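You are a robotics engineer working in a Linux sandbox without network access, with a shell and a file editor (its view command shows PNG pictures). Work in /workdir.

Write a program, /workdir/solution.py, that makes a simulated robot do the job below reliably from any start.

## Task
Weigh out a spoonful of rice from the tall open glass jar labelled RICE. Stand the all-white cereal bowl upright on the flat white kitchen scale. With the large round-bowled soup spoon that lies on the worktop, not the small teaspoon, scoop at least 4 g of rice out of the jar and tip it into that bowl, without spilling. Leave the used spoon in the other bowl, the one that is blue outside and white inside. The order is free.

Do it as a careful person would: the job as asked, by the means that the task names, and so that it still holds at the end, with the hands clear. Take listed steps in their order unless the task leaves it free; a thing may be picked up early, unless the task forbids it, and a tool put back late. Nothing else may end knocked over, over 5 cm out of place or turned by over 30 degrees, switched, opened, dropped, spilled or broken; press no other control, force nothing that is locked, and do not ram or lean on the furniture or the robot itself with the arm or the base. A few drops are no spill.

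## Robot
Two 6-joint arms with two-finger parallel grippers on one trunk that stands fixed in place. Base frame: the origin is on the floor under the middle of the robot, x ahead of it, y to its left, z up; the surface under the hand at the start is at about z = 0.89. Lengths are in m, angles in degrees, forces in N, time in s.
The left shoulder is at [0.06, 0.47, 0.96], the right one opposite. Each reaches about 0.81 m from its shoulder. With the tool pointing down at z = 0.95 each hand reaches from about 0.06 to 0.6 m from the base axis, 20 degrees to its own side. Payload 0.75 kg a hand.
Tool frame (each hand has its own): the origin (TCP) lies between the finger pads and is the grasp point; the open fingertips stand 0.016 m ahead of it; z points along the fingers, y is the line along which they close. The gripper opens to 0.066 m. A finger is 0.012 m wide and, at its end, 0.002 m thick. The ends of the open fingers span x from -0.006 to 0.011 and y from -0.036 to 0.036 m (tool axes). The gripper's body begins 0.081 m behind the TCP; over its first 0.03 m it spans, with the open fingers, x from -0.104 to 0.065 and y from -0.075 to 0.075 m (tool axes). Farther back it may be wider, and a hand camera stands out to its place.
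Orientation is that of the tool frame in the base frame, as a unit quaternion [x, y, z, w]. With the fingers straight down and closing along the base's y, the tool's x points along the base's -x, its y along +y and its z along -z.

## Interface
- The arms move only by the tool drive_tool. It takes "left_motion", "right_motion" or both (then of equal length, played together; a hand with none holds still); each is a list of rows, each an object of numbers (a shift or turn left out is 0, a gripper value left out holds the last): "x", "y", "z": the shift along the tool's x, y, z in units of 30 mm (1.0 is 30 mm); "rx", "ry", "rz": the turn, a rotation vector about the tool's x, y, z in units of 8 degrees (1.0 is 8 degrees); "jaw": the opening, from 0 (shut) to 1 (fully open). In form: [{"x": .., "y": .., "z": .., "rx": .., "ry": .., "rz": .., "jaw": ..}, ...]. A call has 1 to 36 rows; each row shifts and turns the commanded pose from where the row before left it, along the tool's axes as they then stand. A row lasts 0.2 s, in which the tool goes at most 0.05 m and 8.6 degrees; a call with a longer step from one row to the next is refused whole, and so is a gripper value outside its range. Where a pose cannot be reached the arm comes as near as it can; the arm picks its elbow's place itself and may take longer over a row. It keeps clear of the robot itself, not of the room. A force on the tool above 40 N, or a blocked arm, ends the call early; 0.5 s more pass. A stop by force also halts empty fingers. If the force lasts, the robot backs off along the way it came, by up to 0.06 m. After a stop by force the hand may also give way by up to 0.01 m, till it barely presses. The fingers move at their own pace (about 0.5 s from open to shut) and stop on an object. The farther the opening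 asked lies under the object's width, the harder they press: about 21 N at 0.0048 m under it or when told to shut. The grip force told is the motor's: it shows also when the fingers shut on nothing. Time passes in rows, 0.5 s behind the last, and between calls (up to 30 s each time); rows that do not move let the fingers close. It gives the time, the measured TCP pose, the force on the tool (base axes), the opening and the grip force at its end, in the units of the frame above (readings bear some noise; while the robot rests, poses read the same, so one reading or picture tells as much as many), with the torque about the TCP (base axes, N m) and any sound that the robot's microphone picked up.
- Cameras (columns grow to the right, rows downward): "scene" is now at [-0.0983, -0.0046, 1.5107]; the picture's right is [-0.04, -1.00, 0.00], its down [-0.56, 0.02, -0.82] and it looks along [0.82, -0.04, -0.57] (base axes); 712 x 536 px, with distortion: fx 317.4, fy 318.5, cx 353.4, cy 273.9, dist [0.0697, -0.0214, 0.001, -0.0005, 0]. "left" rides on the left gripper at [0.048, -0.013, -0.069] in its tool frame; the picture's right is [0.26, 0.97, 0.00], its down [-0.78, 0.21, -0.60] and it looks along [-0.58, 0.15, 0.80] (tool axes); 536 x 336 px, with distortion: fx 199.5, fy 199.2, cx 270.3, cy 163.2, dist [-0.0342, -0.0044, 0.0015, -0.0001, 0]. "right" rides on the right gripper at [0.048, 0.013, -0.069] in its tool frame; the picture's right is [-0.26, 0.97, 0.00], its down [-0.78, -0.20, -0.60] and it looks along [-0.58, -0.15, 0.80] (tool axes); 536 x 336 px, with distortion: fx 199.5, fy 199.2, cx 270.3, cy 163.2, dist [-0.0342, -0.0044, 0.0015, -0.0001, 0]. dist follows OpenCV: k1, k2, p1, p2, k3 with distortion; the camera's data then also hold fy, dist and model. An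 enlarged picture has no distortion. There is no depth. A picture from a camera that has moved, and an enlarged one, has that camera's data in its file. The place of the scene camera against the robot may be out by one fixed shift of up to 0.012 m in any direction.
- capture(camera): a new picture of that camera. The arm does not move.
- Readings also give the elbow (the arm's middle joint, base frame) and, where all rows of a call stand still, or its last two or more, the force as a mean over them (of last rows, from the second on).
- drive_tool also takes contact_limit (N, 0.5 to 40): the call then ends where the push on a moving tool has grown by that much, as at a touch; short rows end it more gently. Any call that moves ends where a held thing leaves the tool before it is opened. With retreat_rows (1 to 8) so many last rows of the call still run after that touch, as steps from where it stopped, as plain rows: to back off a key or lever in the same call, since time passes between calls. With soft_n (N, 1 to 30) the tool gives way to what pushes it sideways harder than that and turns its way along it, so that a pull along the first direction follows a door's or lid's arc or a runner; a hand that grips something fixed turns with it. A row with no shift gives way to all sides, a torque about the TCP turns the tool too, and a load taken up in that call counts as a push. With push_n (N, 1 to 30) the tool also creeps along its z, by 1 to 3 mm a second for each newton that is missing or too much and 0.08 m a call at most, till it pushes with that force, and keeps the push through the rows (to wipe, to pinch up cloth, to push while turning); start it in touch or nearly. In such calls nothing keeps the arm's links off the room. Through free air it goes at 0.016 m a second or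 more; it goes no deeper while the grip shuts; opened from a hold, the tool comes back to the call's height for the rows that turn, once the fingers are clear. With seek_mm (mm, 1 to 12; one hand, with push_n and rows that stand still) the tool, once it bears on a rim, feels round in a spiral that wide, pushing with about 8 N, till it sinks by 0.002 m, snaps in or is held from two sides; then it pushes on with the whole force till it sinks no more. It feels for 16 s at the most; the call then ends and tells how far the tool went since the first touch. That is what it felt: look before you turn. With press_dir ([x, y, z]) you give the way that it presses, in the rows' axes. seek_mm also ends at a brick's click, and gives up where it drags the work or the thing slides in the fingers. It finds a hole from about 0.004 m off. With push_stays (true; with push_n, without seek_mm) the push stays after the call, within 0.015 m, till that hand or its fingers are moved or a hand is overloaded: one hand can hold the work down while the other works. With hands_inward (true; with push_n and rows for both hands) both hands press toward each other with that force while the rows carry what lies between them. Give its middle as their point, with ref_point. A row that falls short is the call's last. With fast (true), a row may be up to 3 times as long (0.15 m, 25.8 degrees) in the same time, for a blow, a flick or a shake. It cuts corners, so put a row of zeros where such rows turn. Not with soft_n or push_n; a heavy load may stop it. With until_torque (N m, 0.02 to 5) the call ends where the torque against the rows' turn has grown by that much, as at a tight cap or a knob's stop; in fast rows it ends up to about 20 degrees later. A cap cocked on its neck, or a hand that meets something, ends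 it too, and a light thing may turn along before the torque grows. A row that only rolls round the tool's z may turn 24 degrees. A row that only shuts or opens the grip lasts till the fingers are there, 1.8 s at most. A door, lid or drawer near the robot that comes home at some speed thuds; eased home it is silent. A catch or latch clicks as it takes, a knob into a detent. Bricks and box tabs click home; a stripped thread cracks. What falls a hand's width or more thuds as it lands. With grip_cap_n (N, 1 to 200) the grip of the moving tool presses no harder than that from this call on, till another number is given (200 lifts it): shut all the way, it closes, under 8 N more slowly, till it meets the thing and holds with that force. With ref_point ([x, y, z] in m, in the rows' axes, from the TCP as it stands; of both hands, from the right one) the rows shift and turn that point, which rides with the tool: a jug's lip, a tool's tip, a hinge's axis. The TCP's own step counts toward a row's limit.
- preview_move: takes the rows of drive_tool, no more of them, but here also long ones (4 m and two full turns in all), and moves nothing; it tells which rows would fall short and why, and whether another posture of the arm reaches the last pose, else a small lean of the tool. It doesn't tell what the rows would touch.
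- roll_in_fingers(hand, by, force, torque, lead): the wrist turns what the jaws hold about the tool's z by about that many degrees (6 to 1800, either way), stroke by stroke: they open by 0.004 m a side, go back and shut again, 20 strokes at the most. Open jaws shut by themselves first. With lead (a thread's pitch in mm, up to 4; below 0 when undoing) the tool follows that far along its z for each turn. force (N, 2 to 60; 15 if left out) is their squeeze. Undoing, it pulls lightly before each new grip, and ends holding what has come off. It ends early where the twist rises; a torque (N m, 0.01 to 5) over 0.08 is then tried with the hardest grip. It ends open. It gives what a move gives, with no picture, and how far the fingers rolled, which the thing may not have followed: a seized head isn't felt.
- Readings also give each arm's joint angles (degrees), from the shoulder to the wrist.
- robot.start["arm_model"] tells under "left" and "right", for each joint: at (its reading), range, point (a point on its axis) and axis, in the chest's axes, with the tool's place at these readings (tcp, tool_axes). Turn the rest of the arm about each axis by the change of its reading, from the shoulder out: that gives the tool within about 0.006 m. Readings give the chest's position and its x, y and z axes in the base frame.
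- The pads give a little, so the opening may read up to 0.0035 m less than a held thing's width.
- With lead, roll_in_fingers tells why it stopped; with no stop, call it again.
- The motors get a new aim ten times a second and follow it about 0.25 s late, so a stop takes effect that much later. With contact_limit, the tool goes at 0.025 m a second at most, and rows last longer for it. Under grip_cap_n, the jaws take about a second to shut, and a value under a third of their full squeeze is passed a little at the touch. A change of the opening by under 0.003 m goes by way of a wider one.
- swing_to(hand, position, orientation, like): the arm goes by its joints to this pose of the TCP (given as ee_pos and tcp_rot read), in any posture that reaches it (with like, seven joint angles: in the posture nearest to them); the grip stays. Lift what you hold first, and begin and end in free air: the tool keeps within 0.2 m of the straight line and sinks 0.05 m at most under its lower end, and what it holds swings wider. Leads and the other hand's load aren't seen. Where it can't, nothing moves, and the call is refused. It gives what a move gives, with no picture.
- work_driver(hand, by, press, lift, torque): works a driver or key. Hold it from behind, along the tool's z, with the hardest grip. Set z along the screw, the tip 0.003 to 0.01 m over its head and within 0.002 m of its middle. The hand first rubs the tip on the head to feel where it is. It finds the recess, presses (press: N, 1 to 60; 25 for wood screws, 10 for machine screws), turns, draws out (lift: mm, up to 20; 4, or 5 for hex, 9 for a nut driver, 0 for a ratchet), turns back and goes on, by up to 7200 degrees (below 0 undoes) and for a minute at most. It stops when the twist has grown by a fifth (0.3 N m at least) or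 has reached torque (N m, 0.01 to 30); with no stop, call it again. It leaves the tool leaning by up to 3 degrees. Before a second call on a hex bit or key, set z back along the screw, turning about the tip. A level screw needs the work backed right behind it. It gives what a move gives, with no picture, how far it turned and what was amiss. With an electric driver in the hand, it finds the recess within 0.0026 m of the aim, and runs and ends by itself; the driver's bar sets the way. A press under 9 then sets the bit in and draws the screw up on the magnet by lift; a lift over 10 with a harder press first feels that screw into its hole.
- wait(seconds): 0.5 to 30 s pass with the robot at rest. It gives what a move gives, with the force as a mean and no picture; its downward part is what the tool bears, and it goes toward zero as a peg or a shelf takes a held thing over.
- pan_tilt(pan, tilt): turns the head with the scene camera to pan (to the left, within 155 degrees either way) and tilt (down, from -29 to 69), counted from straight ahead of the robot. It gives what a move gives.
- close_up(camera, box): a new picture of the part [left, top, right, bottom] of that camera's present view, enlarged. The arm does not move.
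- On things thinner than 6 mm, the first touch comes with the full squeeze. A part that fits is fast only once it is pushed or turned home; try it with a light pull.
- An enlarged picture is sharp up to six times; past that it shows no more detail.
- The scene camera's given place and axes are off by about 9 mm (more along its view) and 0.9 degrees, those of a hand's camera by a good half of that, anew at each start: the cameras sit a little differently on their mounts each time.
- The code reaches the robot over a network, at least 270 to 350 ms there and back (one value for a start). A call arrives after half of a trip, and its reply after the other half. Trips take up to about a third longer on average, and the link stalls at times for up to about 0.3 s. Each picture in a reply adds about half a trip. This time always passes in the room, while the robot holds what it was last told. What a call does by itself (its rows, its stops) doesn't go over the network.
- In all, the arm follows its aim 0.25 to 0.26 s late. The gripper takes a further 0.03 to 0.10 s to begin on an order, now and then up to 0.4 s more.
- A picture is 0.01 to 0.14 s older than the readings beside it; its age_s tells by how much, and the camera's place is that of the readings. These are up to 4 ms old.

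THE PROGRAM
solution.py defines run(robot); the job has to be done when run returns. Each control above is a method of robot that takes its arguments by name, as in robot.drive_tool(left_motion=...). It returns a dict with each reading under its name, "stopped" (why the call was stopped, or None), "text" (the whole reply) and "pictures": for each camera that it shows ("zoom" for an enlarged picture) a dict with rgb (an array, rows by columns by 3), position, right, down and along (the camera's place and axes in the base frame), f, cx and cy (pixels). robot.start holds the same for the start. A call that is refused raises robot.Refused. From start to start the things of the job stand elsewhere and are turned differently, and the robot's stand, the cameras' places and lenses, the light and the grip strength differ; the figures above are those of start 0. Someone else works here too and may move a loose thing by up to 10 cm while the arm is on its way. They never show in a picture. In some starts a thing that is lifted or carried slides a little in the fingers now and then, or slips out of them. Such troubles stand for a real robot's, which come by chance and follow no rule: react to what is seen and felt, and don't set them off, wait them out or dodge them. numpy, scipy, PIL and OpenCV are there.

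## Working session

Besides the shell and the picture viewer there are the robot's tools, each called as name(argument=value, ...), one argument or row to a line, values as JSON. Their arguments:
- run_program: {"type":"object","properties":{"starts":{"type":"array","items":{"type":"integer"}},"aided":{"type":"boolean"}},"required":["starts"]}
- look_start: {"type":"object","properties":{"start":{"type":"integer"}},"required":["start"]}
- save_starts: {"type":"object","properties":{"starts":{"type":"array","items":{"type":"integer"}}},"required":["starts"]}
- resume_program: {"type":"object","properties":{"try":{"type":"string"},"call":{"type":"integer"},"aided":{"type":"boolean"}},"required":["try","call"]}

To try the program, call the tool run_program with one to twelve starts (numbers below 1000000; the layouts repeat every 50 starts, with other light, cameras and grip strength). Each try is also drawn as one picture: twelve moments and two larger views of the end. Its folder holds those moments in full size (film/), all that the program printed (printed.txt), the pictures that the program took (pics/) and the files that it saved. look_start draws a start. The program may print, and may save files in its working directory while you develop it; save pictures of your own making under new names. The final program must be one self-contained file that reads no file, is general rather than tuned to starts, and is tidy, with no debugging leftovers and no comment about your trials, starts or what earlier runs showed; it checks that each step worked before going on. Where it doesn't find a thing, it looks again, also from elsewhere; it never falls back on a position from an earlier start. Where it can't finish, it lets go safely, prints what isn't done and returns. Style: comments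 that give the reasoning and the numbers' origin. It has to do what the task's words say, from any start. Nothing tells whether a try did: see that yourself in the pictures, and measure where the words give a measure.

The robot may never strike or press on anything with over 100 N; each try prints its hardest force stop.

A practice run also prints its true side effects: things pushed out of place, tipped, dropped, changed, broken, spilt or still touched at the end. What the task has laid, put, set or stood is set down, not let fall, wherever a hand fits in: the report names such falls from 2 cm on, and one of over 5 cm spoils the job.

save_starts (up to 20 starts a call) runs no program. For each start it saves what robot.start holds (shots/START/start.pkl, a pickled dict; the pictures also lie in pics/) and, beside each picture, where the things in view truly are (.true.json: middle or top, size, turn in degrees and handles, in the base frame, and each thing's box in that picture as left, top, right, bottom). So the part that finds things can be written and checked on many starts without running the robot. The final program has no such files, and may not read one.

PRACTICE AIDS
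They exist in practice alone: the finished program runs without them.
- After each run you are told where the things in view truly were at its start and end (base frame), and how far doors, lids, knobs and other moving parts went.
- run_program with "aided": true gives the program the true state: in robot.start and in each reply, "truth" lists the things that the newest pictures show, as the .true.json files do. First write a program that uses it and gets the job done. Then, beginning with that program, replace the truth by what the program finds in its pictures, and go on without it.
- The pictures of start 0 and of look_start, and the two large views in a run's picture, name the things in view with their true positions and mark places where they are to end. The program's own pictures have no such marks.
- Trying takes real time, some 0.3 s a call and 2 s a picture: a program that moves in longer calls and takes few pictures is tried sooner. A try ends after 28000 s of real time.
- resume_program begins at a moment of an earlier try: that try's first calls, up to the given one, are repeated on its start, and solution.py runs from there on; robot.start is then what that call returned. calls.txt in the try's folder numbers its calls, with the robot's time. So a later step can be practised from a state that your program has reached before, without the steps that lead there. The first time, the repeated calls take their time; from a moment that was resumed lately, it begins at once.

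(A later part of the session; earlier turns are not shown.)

```bash
cd /workdir/dev; cat src/a_geom.py src/b_things.py src/c_vision.py
```

```text
"""Weigh out a spoonful of rice.

The right hand stands the white bowl on the scale and then holds its camera as a
second eye beside the scene camera. The left hand takes the soup spoon, scoops,
tips the rice into the bowl till the scale shows enough, and lays the spoon in
the blue bowl.

The arms lie up to 2 cm and 6 degrees from where they are read, so every close
move is steered by pictures taken just before it: the outline of each thing is
fitted to the edges in them. Poses are 4 x 4 matrices in the base frame; lengths
are in m and angles in degrees.
"""
from collections import namedtuple
from itertools import product

import cv2
import numpy as np
from scipy.optimize import least_squares
from scipy.spatial.transform import Rotation

inv, norm = np.linalg.inv, np.linalg.norm
RNG = np.random.default_rng(0)


class Setback(Exception):
    """A step didn't work; after a new look it can be tried again."""


# ---------------------------------------------------------------- geometry

def shift(*xyz):
    T = np.eye(4)
    T[:3, 3] = np.hstack(xyz)
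    return T


def rot(axis, degrees=1.0):
    """A turn about "x", "y" or "z", or by a multiple of a rotation vector."""
    if isinstance(axis, str):
        axis = np.eye(3)["xyz".index(axis)]
    T = np.eye(4)
    T[:3, :3] = Rotation.from_rotvec(np.multiply(axis, degrees), degrees=True).as_matrix()
    return T


def place(T):
    return T[:3, 3]


def turn_of(T):
    return Rotation.from_matrix(T[:3, :3]).as_rotvec(degrees=True)


def apply(T, points):
    return np.asarray(points) @ T[:3, :3].T + T[:3, 3]


def unit(v):
    return v / norm(v, axis=-1, keepdims=True)


def bearing(v):
    return np.degrees(np.arctan2(v[1], v[0]))


def wrap(degrees):
    return (degrees + 180) % 360 - 180


def apart(A, B):
    """The distance between two poses, seen from above."""
    return norm(A[:2, 3] - B[:2, 3])


def blend(A, B, share):
    T = A @ rot(turn_of(inv(A) @ B), share)
    T[:3, 3] = place(A) + share * (place(B) - place(A))
    return T


def between(poses, step, turn):
    """Poses on straight lines through the given ones, the first left out."""
    out = []
    for A, B in zip(poses, poses[1:]):
        n = int(max(norm(place(B) - place(A)) / step, norm(turn_of(inv(A) @ B)) / turn)) + 1
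        out += [blend(A, B, (k + 1) / n) for k in range(n)]
    return out


def lattice(xs, ys, zs):
    return np.array(list(product(xs, ys, zs)), float)


def distance_to(points, posts):
    """Each point's distance to the nearest upright cylinder (x, y, radius, top)."""
    posts = np.reshape(posts, (-1, 4))
    side = norm(points[:, None, :2] - posts[:, :2], axis=2) - posts[:, 2]
    above = points[:, None, 2] - posts[:, 3]
    outside = np.hypot(np.maximum(side, 0), np.maximum(above, 0))
    return (outside + np.minimum(np.maximum(side, above), 0)).min(1, initial=1.0)


# -------------------------------------------------------------- the things
# Sizes are measured on the things. A shape is a function of the eye's place in
# the thing's frame; it gives the edges seen from there as rows of a point and
# a direction.

TABLE = 0.89

# Bowls: the origin is the middle of the rim.
BOWL_HEIGHT, BOWL_RADIUS = 0.061, 0.0641
BOWL_WALL = ((0.0650, 0), (0.0634, -0.010), (0.0590, -0.022), (0.0508, -0.036), (0.040, -0.047), (0.030, -0.054))

# Jar: its glass mouth is nearly invisible, so the origin is the middle of the
# wire ring round its neck. The rice lies 0.05 m under the mouth.
RING_HEIGHT, RING_RADIUS = 0.1425, 0.0363
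MOUTH_OVER_RING, MOUTH_RADIUS = 0.0155, 0.0325
JAR_RADIUS, JAR_TOP = 0.045, TABLE + RING_HEIGHT + MOUTH_OVER_RING

# Scale: the origin is the middle of the pan; the display lies toward -x.
SCALE_HEIGHT, SCALE_FRONT, DISPLAY_X = 0.018, -0.128, -0.104

# Spoon: the origin is the middle of its dish at rim level, x points to the tip.
# The handle is given as x, z and half its width.
DISH = np.array([0.0245, 0.0225, 0.0135])
HANDLE = np.array([(-0.025, -0.0005, 0.0035), (-0.034, 0.0020, 0.0026), (-0.044, 0.0030, 0.0025),
                   (-0.058, 0.0013, 0.0028), (-0.078, -0.0023, 0.0035), (-0.098, -0.0062, 0.0045),
                   (-0.115, -0.0095, 0.0054), (-0.132, -0.0115, 0.0058), (-0.151, -0.0090, 0.0045)])
SPOON_POINTS = np.r_[lattice((-0.015, 0.02), (-0.018, 0.018), (-0.008,)), lattice((-0.05, -0.1, -0.15), (0,), (-0.01,))]


def ring(radius, z=0.0):
    a = np.linspace(0, 2 * np.pi, 48, endpoint=False)
    return np.c_[radius * np.cos(a), radius * np.sin(a), np.full(48, z)]


def line(points, step, closed=False):
    """Evenly spaced edge points along a line."""
    if closed:
        points = np.r_[points, points[:1]]
    s = np.r_[0, np.cumsum(norm(np.diff(points, axis=0), axis=1))]
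    t = np.linspace(0, s[-1], round(s[-1] / step) + 2)
    p = np.column_stack([np.interp(t, s, column) for column in points.T])
    return np.c_[(p[1:] + p[:-1]) / 2, unit(np.diff(p, axis=0))]


def silhouette(points, eye, step):
    """The outline of a convex body."""
    ahead = unit(points.mean(0) - eye)
    right, down = np.linalg.svd(ahead[None])[2][1:]
    rays = points - eye
    flat = np.c_[rays @ right, rays @ down] / (rays @ ahead)[:, None]
    hull = cv2.convexHull(np.float32(1000 * flat), returnPoints=False)[:, 0]
    return line(points[hull], step, closed=True)


def strip(middle, eye, half_width, half_height):
    """Both edges of a rod with an oval cross-section."""
    across = unit(np.cross(middle[:, :3] - eye, middle[:, 3:]))
    level = (across * unit(np.cross((0, 0, 1), middle[:, 3:]))).sum(1) ** 2
    half = np.sqrt(half_width ** 2 * level + half_height ** 2 * (1 - level))[:, None]
    return np.vstack([np.c_[middle[:, :3] + side * half * across, middle[:, 3:]] for side in (1, -1)])


def bowl_shape(eye):
    wall = silhouette(np.vstack([ring(r, z) for r, z in BOWL_WALL]), eye, 0.008)
    return np.r_[strip(line(ring(BOWL_RADIUS), 0.01, closed=True), eye, 0.0011, 0.0011), wall[wall[:, 2] < -0.004]]


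def ring_shape(eye):
    return strip(line(ring(RING_RADIUS), 0.005, closed=True), eye, 0.0012, 0.0012)


def jar_shape(eye):
    """The ring, and the sides and foot of the rice under it."""
    rice = silhouette(np.r_[ring(0.042, -0.035), ring(0.042, 0.004 - RING_HEIGHT)], eye, 0.005)
    return np.r_[ring_shape(eye), rice[rice[:, 2] < -0.037]]


def display_shape(eye):
    """The display and the tare button beside it."""
    display = lattice((-0.012, 0.012), (-0.030, 0.030), (0,))[[0, 1, 3, 2]] + (DISPLAY_X, 0, 0)
    button = ring(0.009, 0.002) + (DISPLAY_X, -0.055, 0)
    return np.r_[line(display, 0.004, closed=True), line(button, 0.003, closed=True)]


def scale_shape(eye):
    corners = np.vstack([ring(0.02) + c for c in lattice((SCALE_FRONT + 0.02, 0.072), (-0.065, 0.065), (-0.001,))])
    return np.r_[display_shape(eye), silhouette(corners, eye, 0.014)]


def spoon_shape(eye, rear=-1.0):
    dish = np.vstack([ring(np.sqrt(1 - k ** 1.3), -k) for k in (0, 0.2, 0.45, 0.7, 0.9, 0.99)]) * DISH
    outer, rim = silhouette(dish, eye, 0.004), line(dish[:48], 0.004, closed=True)
    inner = rim[norm(rim[:, None, :3] - outer[:, :3], axis=2).min(1) > 0.003]
    middle = line(np.insert(HANDLE[:, :2], 1, 0, axis=1), 0.005)
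    middle = middle[middle[:, 0] > rear]
    return np.r_[outer, inner, strip(middle, eye, np.interp(-middle[:, 0], -HANDLE[:, 0], HANDLE[:, 2]), 0.0012)]


def held_spoon_shape(eye):
    """The part of the spoon that lies ahead of the fingers."""
    return spoon_shape(eye, rear=-0.09)


# ------------------------------------------------------------------ seeing

class View:
    """One picture, free of distortion, with the camera's pose."""

    def __init__(self, picture, fix):
        self.picture = picture
        self.pose = shift(picture["position"])
        axes = np.c_[picture["right"], picture["down"], picture["along"]]
        self.pose[:3, :3] = Rotation.from_matrix(axes).as_matrix()
        self.pose = fix @ self.pose
        self.eye = place(self.pose)
        self.rgb = np.ascontiguousarray(picture["rgb"], np.uint8)
        self.f, self.centre = picture["f"], np.array([picture["cx"], picture["cy"]])
        self.lens = np.array([[self.f, 0, self.centre[0]], [0, picture.get("fy", self.f), self.centre[1]], [0, 0, 1]])
        self.dist = np.array(picture.get("dist", np.zeros(5)), float)
        if self.dist.any():
            # Doubled in size too, so that both edges of a thin handle show.
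            self.f, self.centre = 2 * self.f, 2 * self.centre
            plain = np.array([[self.f, 0, self.centre[0]], [0, self.f, self.centre[1]], [0, 0, 1]])
            size = (2 * self.rgb.shape[1], 2 * self.rgb.shape[0])
            maps = cv2.initUndistortRectifyMap(self.lens, self.dist, None, plain, size, cv2.CV_32FC1)
            self.rgb = cv2.remap(self.rgb, *maps, cv2.INTER_CUBIC, borderMode=cv2.BORDER_REPLICATE)
        self.edges, self.fields = self.find_edges(), {}

    def find_edges(self):
        """Thin edges, each as the cosine and sine of twice its direction.

        Faint and strong edges count alike once they stand out of the grain, so
        the light doesn't matter. When they are blurred, edges that run all ways,
        as in the rice, cancel out.
        """
        image = cv2.GaussianBlur(np.float32(self.rgb), (0, 0), 1.2)
        gx, gy = (cv2.Sobel(image, -1, *order, scale=1 / 8) for order in ((1, 0), (0, 1)))
        cos, sin = (gx * gx - gy * gy).mean(2), (2 * gx * gy).mean(2)
        power, angle = np.hypot(cos, sin), np.arctan2(sin, cos) / 2
        v, u = np.indices(power.shape, np.float32)
        crest = np.ones(power.shape, bool)
        for side in (1, -1):
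            crest &= power >= cv2.remap(power, u + side * np.cos(angle), v + side * np.sin(angle), cv2.INTER_LINEAR)
        grain = 4 * np.sqrt(np.percentile(power, 30)) + 0.004 * image.mean(2) + 0.01
        return np.float32(np.dstack([-cos, -sin]) * (crest / (power + grain ** 2))[..., None])

    def field(self, blur):
        """The edges blurred by about so many pixels; a clean edge keeps the height 1."""
        sigma = 1.2 * 2 ** (max(0, round(2 * np.log2(blur / 1.2))) / 2)
        if sigma not in self.fields:
            self.fields[sigma] = cv2.GaussianBlur(self.edges, (0, 0), sigma) * np.float32(np.sqrt(2 * np.pi) * sigma)
        return self.fields[sigma]

    def pixels(self, points):
        p = apply(inv(self.pose), points)
        return self.centre + self.f * p[..., :2] / np.maximum(p[..., 2:], 1e-3)

    def sample(self, image, points):
        return cv2.remap(image, np.float32(self.pixels(points)[None]), None, cv2.INTER_LINEAR)[0].astype(float)

    def box_round(self, points):
        """The part of the camera's own picture that holds these points."""
        uv = cv2.projectPoints(apply(inv(self.pose), points), np.zeros(3), np.zeros(3), self.lens, self.dist)[0][:, 0]
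        size = np.array(np.shape(self.picture["rgb"])[1::-1])
        half = size / 2 * np.clip((np.ptp(uv, axis=0) / size).max(), 1 / 6, 1)  # sharp up to six times
        middle = np.clip((uv.min(0) + uv.max(0)) / 2, half, size - half)
        return [int(v) for v in np.r_[middle - half, middle + half]]

    def trace(self, poses, edges):
        """Where a shape's edges lie at each pose, which way they run, and how far off they are."""
        local, edges = np.float32(inv(self.pose) @ poses), np.float32(edges)
        p = local[:, :3, :3] @ edges[:, :3].T + local[:, :3, 3:]
        d = local[:, :3, :3] @ edges[:, 3:].T
        depth = np.maximum(p[:, 2], 1e-3)
        x, y = p[:, 0] / depth, p[:, 1] / depth
        dx, dy = d[:, 0] - x * d[:, 2], d[:, 1] - y * d[:, 2]
        length = np.sqrt(dx * dx + dy * dy + 1e-12)
        return x, y, dx / length, dy / length, depth

    def support(self, poses, edges, blur):
        """For each pose, the share of the shape's edges that the picture shows within blur (m)."""
        x, y, dx, dy, depth = self.trace(poses, edges)
        field = self.field(blur * self.f / max(np.median(depth[:, 0]), 0.1))
        e = cv2.remap(field, np.float32(self.f * x + self.centre[0]), np.float32(self.f * y + self.centre[1]),
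                      cv2.INTER_LINEAR)
        return np.minimum((dx * dx - dy * dy) * e[..., 0] + 2 * dx * dy * e[..., 1], 1).mean(1)


def fit(views, shape, guess, spread, coarse=0.004, fine=0.001, tries=15000):
    """The poses at which a shape fits the views, as (support, pose), the best first.

    spread bounds the search round the guess: three shifts and three turns in the
    guess's axes. Random poses are tried on blurred edges; the best of them then
    climb, each by itself, while the blur shrinks from coarse to fine.
    """
    spread = np.array(spread, float)

    def poses_of(steps):
        poses = np.tile(guess, (len(steps), 1, 1))
        poses[:, :3, 3] += steps[:, :3] @ guess[:3, :3].T
        poses[:, :3, :3] = guess[:3, :3] @ Rotation.from_rotvec(steps[:, 3:], degrees=True).as_matrix()
        return poses

    def edges_at(step):
        return [shape(apply(inv(poses_of(step[None])[0]), view.eye)) for view in views]

    def rate(steps, edges, blur):
        parts = map(poses_of, np.array_split(steps, 1 + len(steps) // 4000))
        support = np.hstack([np.mean([v.support(p, e, blur) for v, e in zip(views, edges)], axis=0) for p in parts])
        return support - (np.abs(steps) > spread).any(1)

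    def climb(steps, edges, blurs, brood):
        # Moves are drawn so that each of them shifts the outline by about the blur.
        tiny = np.repeat([1e-4, 0.05], 3)
        nudged, slopes = poses_of(steps[0] + np.r_[np.zeros((1, 6)), np.diag(tiny)]), []
        for view, e in zip(views, edges):
            x, y, dx, dy, depth = view.trace(nudged, e)
            slopes.append(((x[1:] - x[0]) * dy[0] - (y[1:] - y[0]) * dx[0]) * depth[0] * (spread / tiny)[:, None])
        slopes = np.hstack(slopes)
        for blur in blurs:
            root = np.linalg.cholesky(inv(slopes @ slopes.T / slopes.shape[1] / blur ** 2 + 9 * np.eye(6)))
            size = RNG.choice([0.15, 0.3, 0.6], (len(steps), brood, 1))
            size[:, 0] = 0
            tried = steps[:, None] + size * (RNG.standard_normal((len(steps), brood, 6)) @ root.T) * spread
            support = rate(tried.reshape(-1, 6), edges, blur).reshape(len(steps), brood)
            steps = tried[np.arange(len(steps)), support.argmax(1)]
        return steps, support.max(1)

    def best_distinct(steps, support, count):
        steps = steps[np.argsort(-support)[:40 * count]]
        marks = np.c_[steps[:, :3], 0.05 * np.radians(steps[:, 3:])]
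        chosen, left = [], np.arange(len(steps))
        while len(left) and len(chosen) < count:
            chosen.append(left[0])
            left = left[norm(marks[left] - marks[left[0]], axis=1) > 2 * coarse]
        return steps[chosen]

    edges = edges_at(np.zeros(6))
    steps = RNG.uniform(-1, 1, (tries, 6)) * spread
    steps = best_distinct(steps, rate(steps, edges, coarse), 80)
    middle = max(fine, coarse / 2.5)
    found = []
    for step in best_distinct(*climb(steps, edges, np.geomspace(coarse, middle, 10), 24), 8):
        for blurs in (np.geomspace(middle, fine, 6), [fine] * 4):
            (step,), (support,) = climb(step[None], edges_at(step), blurs, 100)
        found.append((float(support), poses_of(step[None])[0]))
    return sorted(found, key=lambda f: -f[0])


def blueness(view, bowl):
    """How much bluer a bowl's near outer wall is than its far inner wall (log of a ratio)."""
    facing = bowl @ rot("z", bearing(apply(inv(bowl), view.eye)))
    near = np.roll(ring(0.062, -0.014), 5, axis=0)[:11]
    outside, inside = (np.median(view.sample(view.rgb, apply(facing, near * side)), axis=0) + 3
                       for side in ((1, 1, 1), (-0.95, 0.95, 1)))
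    return np.log(outside[2] / outside[0] * inside[0] / inside[2])


def graininess(view, jar):
    """The share of edge pixels in the jar's lower half: rice is full of them, bare glass isn't."""
    across = np.linspace(-0.02, 0.02, 9)
    inside = apply(jar, lattice(across, across, np.linspace(-0.11, -0.06, 9)))
    return view.sample(norm(view.edges, axis=2), inside).mean()
```

```bash
cd /workdir/dev; cat src/d_arm.py src/e_eyes.py
```

```text
# -------------------------------------------------------------------- arms
# Link lengths and joint ranges are those of the robot's arm model. The joints
# are, from the shoulder out: yaw, lift, elbow, wrist roll, wrist pitch, twist.

UPPER_ARM, FOREARM, WRIST_TO_TCP, ELBOW_OFFSET = 0.3059, 0.300, 0.200, 11.31
LOWEST = np.array([-175, -104, 2, -175, -105, -175])
HIGHEST = np.array([175, 70, 178, 175, 126, 175])
DOWN = np.diag([-1.0, 1, -1, 1])
# Points on the hand in the tool's axes: fingertips, fingers, rail, camera and bracket, wrist.
HAND_POINTS = np.r_[lattice((0,), (-0.025, 0.025), (0.016,)), lattice((-0.015, 0.015), (-0.04, 0.04), (-0.04,)),
                    lattice((-0.035, 0.035), np.linspace(-0.075, 0.075, 5), (-0.081, -0.12)),
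                    lattice((-0.11, -0.07, 0.06), (-0.025, 0.025), (-0.078, -0.12)),
                    lattice((-0.035, 0.035), (-0.035, 0.035), (-0.16, -0.22))]


class Arm:
    """One arm. pose is the tool as it is read, aim the tool as it is commanded."""

    def __init__(self, robot, side):
        self.robot, self.side = robot, side
        self.outward = 1 if side == "left" else -1
        self.shoulder = np.array([0.06, 0.47 * self.outward, 0.96])
        self.signs = np.array([-self.outward, 1, 1, -self.outward, 1, -self.outward])
        self.load = None  # points of what the fingers hold, in the tool's axes
        self.note(robot.start)
        self.aim = self.pose

    def note(self, reply):
        self.pose = shift(reply[self.side + "_ee_pos"])
        self.pose[:3, :3] = Rotation.from_quat(reply[self.side + "_tcp_rot"]).as_matrix()
        self.gap = reply[self.side + "_finger_gap"]
        self.joints = np.delete(reply[self.side + "_joint angles"], 2) * self.signs

    def facing(self, T):
        """T turned about its own z so that its x points away from the shoulder."""
        return T @ rot("z", bearing(T[:3, :3].T @ ((place(T) - self.shoulder) * (1, 1, 0))))

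    def tool_at(self, joints):
        yaw, lift, elbow, roll, pitch, twist = joints
        return (shift(self.shoulder) @ rot("z", yaw) @ rot("y", lift + ELBOW_OFFSET) @ shift(0, 0, UPPER_ARM)
                @ rot("y", elbow - ELBOW_OFFSET) @ shift(0, 0, FOREARM)
                @ rot("z", roll) @ rot("y", pitch) @ rot("z", twist) @ shift(0, 0, WRIST_TO_TCP))

    def solve(self, T, roll=None, spare=1.0):
        """The joints for a tool pose, or None.

        Of the wrist's two postures, that nearer to a given roll is taken, else the
        one pitched forward unless it needs a large roll. With spare 1, room is left
        at all limits for the sag and for corrections.
        """
        wrist = apply(T, (0, 0, -WRIST_TO_TCP)) - self.shoulder
        span = norm(wrist)
        if not 0.13 + 0.03 * spare < span < UPPER_ARM + FOREARM - 0.001 - 0.011 * spare:
            return None
        a, b = UPPER_ARM, FOREARM
        lift = np.degrees(np.arccos(wrist[2] / span) - np.arccos((a * a + span * span - b * b) / (2 * a * span)))
        bend = np.degrees(np.arccos((span * span - a * a - b * b) / (2 * a * b)))
        M = rot("y", -lift - bend) @ rot("z", -bearing(wrist)) @ T
        joints = np.array([bearing(wrist), lift - ELBOW_OFFSET, bend + ELBOW_OFFSET, bearing(M[:2, 2]),
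                           np.degrees(np.arccos(np.clip(M[2, 2], -1, 1))), bearing((-M[2, 0], M[2, 1]))])
        if abs(joints[3]) > 125 if roll is None else abs(wrap(joints[3] - roll)) > 90:
            joints[3:] = wrap(joints[3] + 180), -joints[4], wrap(joints[5] + 180)
        margin = 1 + 7 * spare
        return joints if ((LOWEST + margin < joints) & (joints < HIGHEST - margin)).all() else None

    def follows(self, poses, roll=None, spare=1.0):
        """Whether the arm can go through these close-set poses with no joint winding past its end."""
        last = None
        for T in poses:
            joints = self.solve(T, roll, spare)
            if joints is None or last is not None and np.abs(joints - last).max() > 200:
                return False
            last, roll = joints, joints[3]
        return True

    def clearance(self, poses, posts, load=None):
        points = HAND_POINTS if load is None else np.r_[HAND_POINTS, load]
        return distance_to(np.vstack([apply(T, points) for T in poses]), posts).min()

    def check(self, reply):
        self.note(reply)
        if reply["stopped"]:
            self.aim = self.pose
        if self.load is not None and self.gap < 0.001:
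            self.load = None
            raise Setback(f"the {self.side} hand lost its hold")
        if reply["stopped"]:
            raise Setback(f"the {self.side} arm was stopped: {reply['stopped']}")

    def swing(self, joints):
        T = self.tool_at(joints)
        try:
            reply = self.robot.swing_to(hand=self.side, position=place(T).tolist(),
                                        orientation=Rotation.from_matrix(T[:3, :3]).as_quat().tolist(),
                                        like=np.insert(joints * self.signs, 2, 0).tolist())
        except self.robot.Refused as refusal:
            if np.abs(joints - self.joints).max() < 30:
                raise Setback(f"the {self.side} arm can't get there: {refusal}")
            self.swing((self.joints + joints) / 2)  # shorter arcs keep nearer to the straight line
            return self.swing(joints)
        self.aim = T
        self.check(reply)

    def travel(self, goal, posts):
        """Swing to a pose, leaning back at the shoulder as far as it takes to clear everything."""
        start, end = self.joints, self.solve(goal, spare=0)
        if end is None:
            raise Setback(f"a pose is out of the {self.side} arm's reach")
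        posts = np.r_[posts, [(0, 0, 9, TABLE)]]
        routes = []
        for leans in sorted(product((0, 10, 20, 32), repeat=2), key=sum):
            stops = [start] + [q - (0, lean, 0, 0, 0, 0) for q, lean in zip((start, end), leans) if lean] + [end]
            if min(q[1] for q in stops) < LOWEST[1] + 5:
                continue
            way = [self.tool_at(q) for a, b in zip(stops, stops[1:]) for q in np.linspace(a, b, 12)]
            # Near its ends a route can't have more room than the ends have.
            slack = np.min([self.clearance([T], posts, self.load) - min(0.05, *(
                self.clearance([E], posts, self.load) + 0.2 * norm(place(T) - place(E)) for E in (way[0], way[-1])))
                for T in way])
            routes.append((slack, stops))
            if slack > -0.003:
                break
        slack, stops = max(routes, key=lambda route: route[0])
        if slack < -0.025:
            raise Setback(f"the {self.side} arm has no free way")
        for joints in stops[1:]:
            self.swing(joints)

    def drive(self, aims, jaw=None, **options):
        """One row for each aim."""
        for first in range(0, len(aims), 36):
            rows = []
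            for aim in aims[first:first + 36]:
                step, self.aim = inv(self.aim) @ aim, aim
                values = np.r_[place(step) / 0.03, turn_of(step) / 8].tolist()
                rows.append(dict(zip(("x", "y", "z", "rx", "ry", "rz"), values), **({} if jaw is None else {"jaw": jaw})))
            self.check(self.robot.drive_tool(**{self.side + "_motion": rows}, **options))

    def glide(self, goals, hold=np.eye(4), speed=0.06, turn=20, jaw=None):
        """Take the frame that rides at hold on the tool through the goals, on straight lines.

        The soft joints sag, so the present lead of the aim over the reading is kept up.
        """
        aim, now = self.aim @ hold, self.pose @ hold
        lead, lean = place(aim) - place(now), rot(turn_of(aim @ inv(now)))
        if norm(lead) > 0.045:
            raise Setback(f"the {self.side} arm doesn't follow its aim")
        goals = [shift(place(G) + lead) @ lean @ shift(-place(G)) @ G for G in goals]
        aims = [T @ inv(hold) for T in between([aim] + goals, 0.2 * speed, 0.2 * turn)]
        if not self.follows(aims, self.joints[3], spare=0):
            raise Setback(f"a move is out of the {self.side} arm's reach")
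        self.drive(aims, jaw)

    def reach(self, goal, hold=np.eye(4), within=0.003, **pace):
        """Glide to a goal, and make up twice at most for what friction leaves over."""
        self.glide([goal], hold, **pace)
        for _ in range(2):
            if norm(place(self.pose @ hold) - place(goal)) > within:
                self.glide([goal], hold, speed=0.04)

    def set_jaw(self, opening):
        self.drive([self.aim] * 4, jaw=opening)

    def press_down(self, force, most):
        """Creep down till something bears the hand with that force."""
        top = self.pose[2, 3]
        while top - self.pose[2, 3] < most:
            before = place(self.pose)
            self.drive([self.aim] * 10, push_n=force, press_dir=(-self.aim[2, :3]).tolist())
            self.aim = shift(place(self.pose) - before) @ self.aim
            if before[2] - self.pose[2, 3] < 0.002:
                return
        raise Setback(f"the {self.side} hand met nothing on its way down")

    def grip(self, load):
        self.set_jaw(0.0)
        if not 0.001 < self.gap < 0.016:
            raise Setback(f"the {self.side} hand missed its grip")
        self.load = load

    def release(self, opening):
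        self.load = None
        self.set_jaw(opening)

    def camera_pose(self, eye, target):
        """The tool pose that holds the hand's camera upright at eye, looking at target."""
        s = self.outward
        mount = shift(0.048, -0.013 * s, -0.069)
        mount[:3, :3] = Rotation.from_matrix(np.c_[(0.26 * s, 0.97, 0), (-0.78, 0.21 * s, -0.6),
                                                   (-0.58, 0.15 * s, 0.8)]).as_matrix()
        ahead = unit(np.subtract(target, eye))
        right = unit(np.cross(ahead, (0, 0, 1)))
        camera = shift(eye)
        camera[:3, :3] = np.c_[right, np.cross(ahead, right), ahead]
        return camera @ inv(mount)


# ------------------------------------------------------------ finding things

# size: half of what a close-up must hold; turn: how far it may be turned, either
# way; least: the support that a true find has; test: what tells it from others.
Kind = namedtuple("Kind", "shape height size turn least test")
KINDS = {
    "white bowl": Kind(bowl_shape, BOWL_HEIGHT, 0.08, 0, 0.40, lambda view, T: blueness(view, T) < 0.2),
    "blue bowl": Kind(bowl_shape, BOWL_HEIGHT, 0.08, 0, 0.40, lambda view, T: blueness(view, T) > 0.2),
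    "jar": Kind(jar_shape, RING_HEIGHT, 0.09, 0, 0.40, lambda view, T: graininess(view, T) > 0.1),
    "scale": Kind(scale_shape, SCALE_HEIGHT, 0.14, 45, 0.40, lambda view, T: True),
    "spoon": Kind(spoon_shape, DISH[2], 0.15, 180, 0.45, lambda view, T: True),
}
RIMS = {"jar": ring_shape, "white bowl": bowl_shape, "blue bowl": bowl_shape}
WORKTOP_MIDDLE, WORKTOP_SPREAD = (0.48, 0.0), (0.30, 0.62)  # as far as the hands reach

DIGITS = """
"""


def around(T, size):
    return apply(T, np.r_[np.eye(3), -np.eye(3)] * size)


class Eyes:
    """The cameras, and where the things were last seen."""

    def __init__(self, robot):
        self.robot = robot
        self.fix = {camera: np.eye(4) for camera in ("scene", "left", "right")}
        self.wide, self.seen = {}, {}
        self.calibrated = False

    def forget_calibration(self):
        self.fix = dict.fromkeys(self.fix, np.eye(4))
        self.calibrated = False

    def turn_head(self, pan, tilt):
        self.robot.pan_tilt(pan=pan, tilt=tilt)
        self.forget_calibration()

    def look(self, camera):
        self.wide[camera] = View(self.robot.capture(camera=camera)["pictures"][camera], self.fix[camera])
        return self.wide[camera]

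    def close_up(self, camera, points):
        """An enlarged picture of the points, from a camera that hasn't moved since its last look."""
        reply = self.robot.close_up(camera=camera, box=self.wide[camera].box_round(points))
        return View(reply["pictures"]["zoom"], self.fix[camera])

    def search(self, name, camera, height=None):
        """Look for a thing all over the worktop; tell whether it was found."""
        kind, wide = KINDS[name], self.wide[camera]
        z = TABLE + (kind.height if height is None else height)
        lean = 2 if camera == "scene" else 6  # how far that camera's axes may be off
        likely = fit([wide], kind.shape, shift(WORKTOP_MIDDLE, z), (*WORKTOP_SPREAD, 0, 0, 0, kind.turn),
                     coarse=0.007, fine=0.003, tries=30000 + 1000 * kind.turn)
        for _, rough in [f for f in likely if kind.test(wide, f[1])][:4]:
            view = self.close_up(camera, around(rough, kind.size))
            support, T = fit([view], kind.shape, rough, (0.03, 0.03, 0.03, lean, lean, min(kind.turn, 8)))[0]
            if support > kind.least and kind.test(view, T):
                # Its height is known better than its distance.
                ray = place(T) - view.eye
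                self.seen[name] = shift(view.eye + ray * (z - view.eye[2]) / ray[2]) @ rot("z", bearing(T[:2, 0]))
                return True
        return False

    def posts(self, but=()):
        """The things as upright cylinders to keep clear of."""
        posts = []
        for name, T in self.seen.items():
            if name in but or name == "spoon":
                continue
            if name == "scale":
                posts += [(*apply(T, (x, 0, 0))[:2], 0.1, T[2, 3]) for x in (-0.06, 0.025)]
            else:
                posts.append((*T[:2, 3], JAR_RADIUS, JAR_TOP) if name == "jar" else (*T[:2, 3], BOWL_RADIUS, T[2, 3]))
        return np.reshape(posts, (-1, 4))

    def clutter(self):
        """Posts for whatever else darkens the worktop near the spoon, taken to be as tall as a mug."""
        view, spoon = self.wide["scene"], self.seen["spoon"]
        steps = np.arange(-0.4, 0.4, 0.015)
        cells = lattice(steps, steps, (TABLE,)) + place(spoon) * (1, 1, 0)
        cells = cells[cells[:, 0] > self.front_edge() + 0.01]
        grey = view.sample(cv2.blur(view.rgb, (5, 5)), cells).mean(1)
        cells = cells[(0 < grey) & (grey < 0.5 * np.median(grey[norm(cells - place(spoon), axis=1) < 0.2]))]
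        known = np.r_[self.posts(), [(*apply(spoon, (x, 0, 0))[:2], 0.02, TABLE) for x in np.linspace(0, -0.15, 6)]]
        for share in np.linspace(0, 0.3, 12):  # leave out what the known things hide
            cells = cells[distance_to(cells + share * (view.eye - cells), known) > 0.02]
        return np.c_[cells[:, :2], np.tile((0.01, TABLE + 0.1), (len(cells), 1))]

    def front_edge(self):
        """The worktop reaches at least as far forward as the scale that stands on it."""
        return apply(self.seen["scale"], (SCALE_FRONT, 0, 0))[0]

    def calibrate(self):
        """Make the scene camera and the right hand's camera agree, by the three rims that both see.

        The rims are level and of known size and height, which leaves only a common
        shift and turn along the worktop open; the cameras' given poses settle that.
        """
        self.forget_calibration()
        cameras, names, sightings = ("scene", "right"), list(RIMS), []
        for c, camera in enumerate(cameras):
            eye, lean = self.look(camera).eye, (2, 7)[c]
            for n, name in enumerate(names):
                doubt = 0.025 + np.radians(lean) * norm(place(self.seen[name]) - eye) * c
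                view = self.close_up(camera, around(self.seen[name], BOWL_RADIUS + doubt))
                support, T = fit([view], RIMS[name], self.seen[name], (doubt, doubt, doubt, lean, lean, 0), tries=60000)[0]
                if support > 0.35:
                    sightings.append((c, n, T))
        if len(sightings) < 2 * len(names):
            raise Setback("the two cameras don't both see the jar and the bowls")
        eyes = [self.wide[camera].eye for camera in cameras]

        def unpack(x):
            fixes = [shift(eye + p[:3]) @ rot(p[3:]) @ shift(-eye) for eye, p in zip(eyes, x[:12].reshape(2, 6))]
            return fixes, [shift(d, 0) @ self.seen[name] for name, d in zip(names, x[12:].reshape(-1, 2))]

        def misfits(x):
            fixes, rims = unpack(x)
            out = [x[:12] / np.repeat([0.009, 0.9, 0.012, 4], 3)]  # how far each camera's pose tends to be off
            for c, n, T in sightings:
                miss, ray = apply(fixes[c], place(T)) - place(rims[n]), unit(place(T) - eyes[c])
                # A rim's direction is seen to 0.5 mm, its distance to 10 mm, its tilt to 1 degree.
                out += [(miss - 0.95 * ray * (miss @ ray)) / 0.0005, (fixes[c] @ T)[:2, 2] / np.radians(1)]
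            return np.hstack(out)

        result = least_squares(misfits, np.zeros(12 + 2 * len(names)))
        if np.abs(result.fun).max() > 5:
            raise Setback("the two cameras disagree")
        fixes, rims = unpack(result.x)
        self.seen.update(zip(names, rims))
        for camera, fix in zip(cameras, fixes):
            self.fix[camera] = fix
            self.wide[camera] = View(self.wide[camera].picture, fix)
        self.calibrated = True

    def spoon_at(self, name, guess, spread):
        """The held spoon's pose from both cameras, or None; the rim under it must still be in place."""
        rim = self.seen[name]
        points = np.r_[around(rim, BOWL_RADIUS), around(guess, 0.03 + spread[0]), around(guess @ shift(-0.08, 0, 0), 0.03)]
        views = [self.close_up(camera, points) for camera in ("scene", "right")]
        support, T = fit(views, RIMS[name], rim, (0.015, 0.015, 0, 0, 0, 0), tries=1000)[0]
        if support < 0.3:
            raise Setback(f"the {name} is no longer where it was")
        self.seen[name] = T
        support, T = fit(views, held_spoon_shape, guess, spread, tries=40000)[0]
        return T if support > 0.4 else None

    def read_scale(self):
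        """The grams on the display, or None."""
        return None
```

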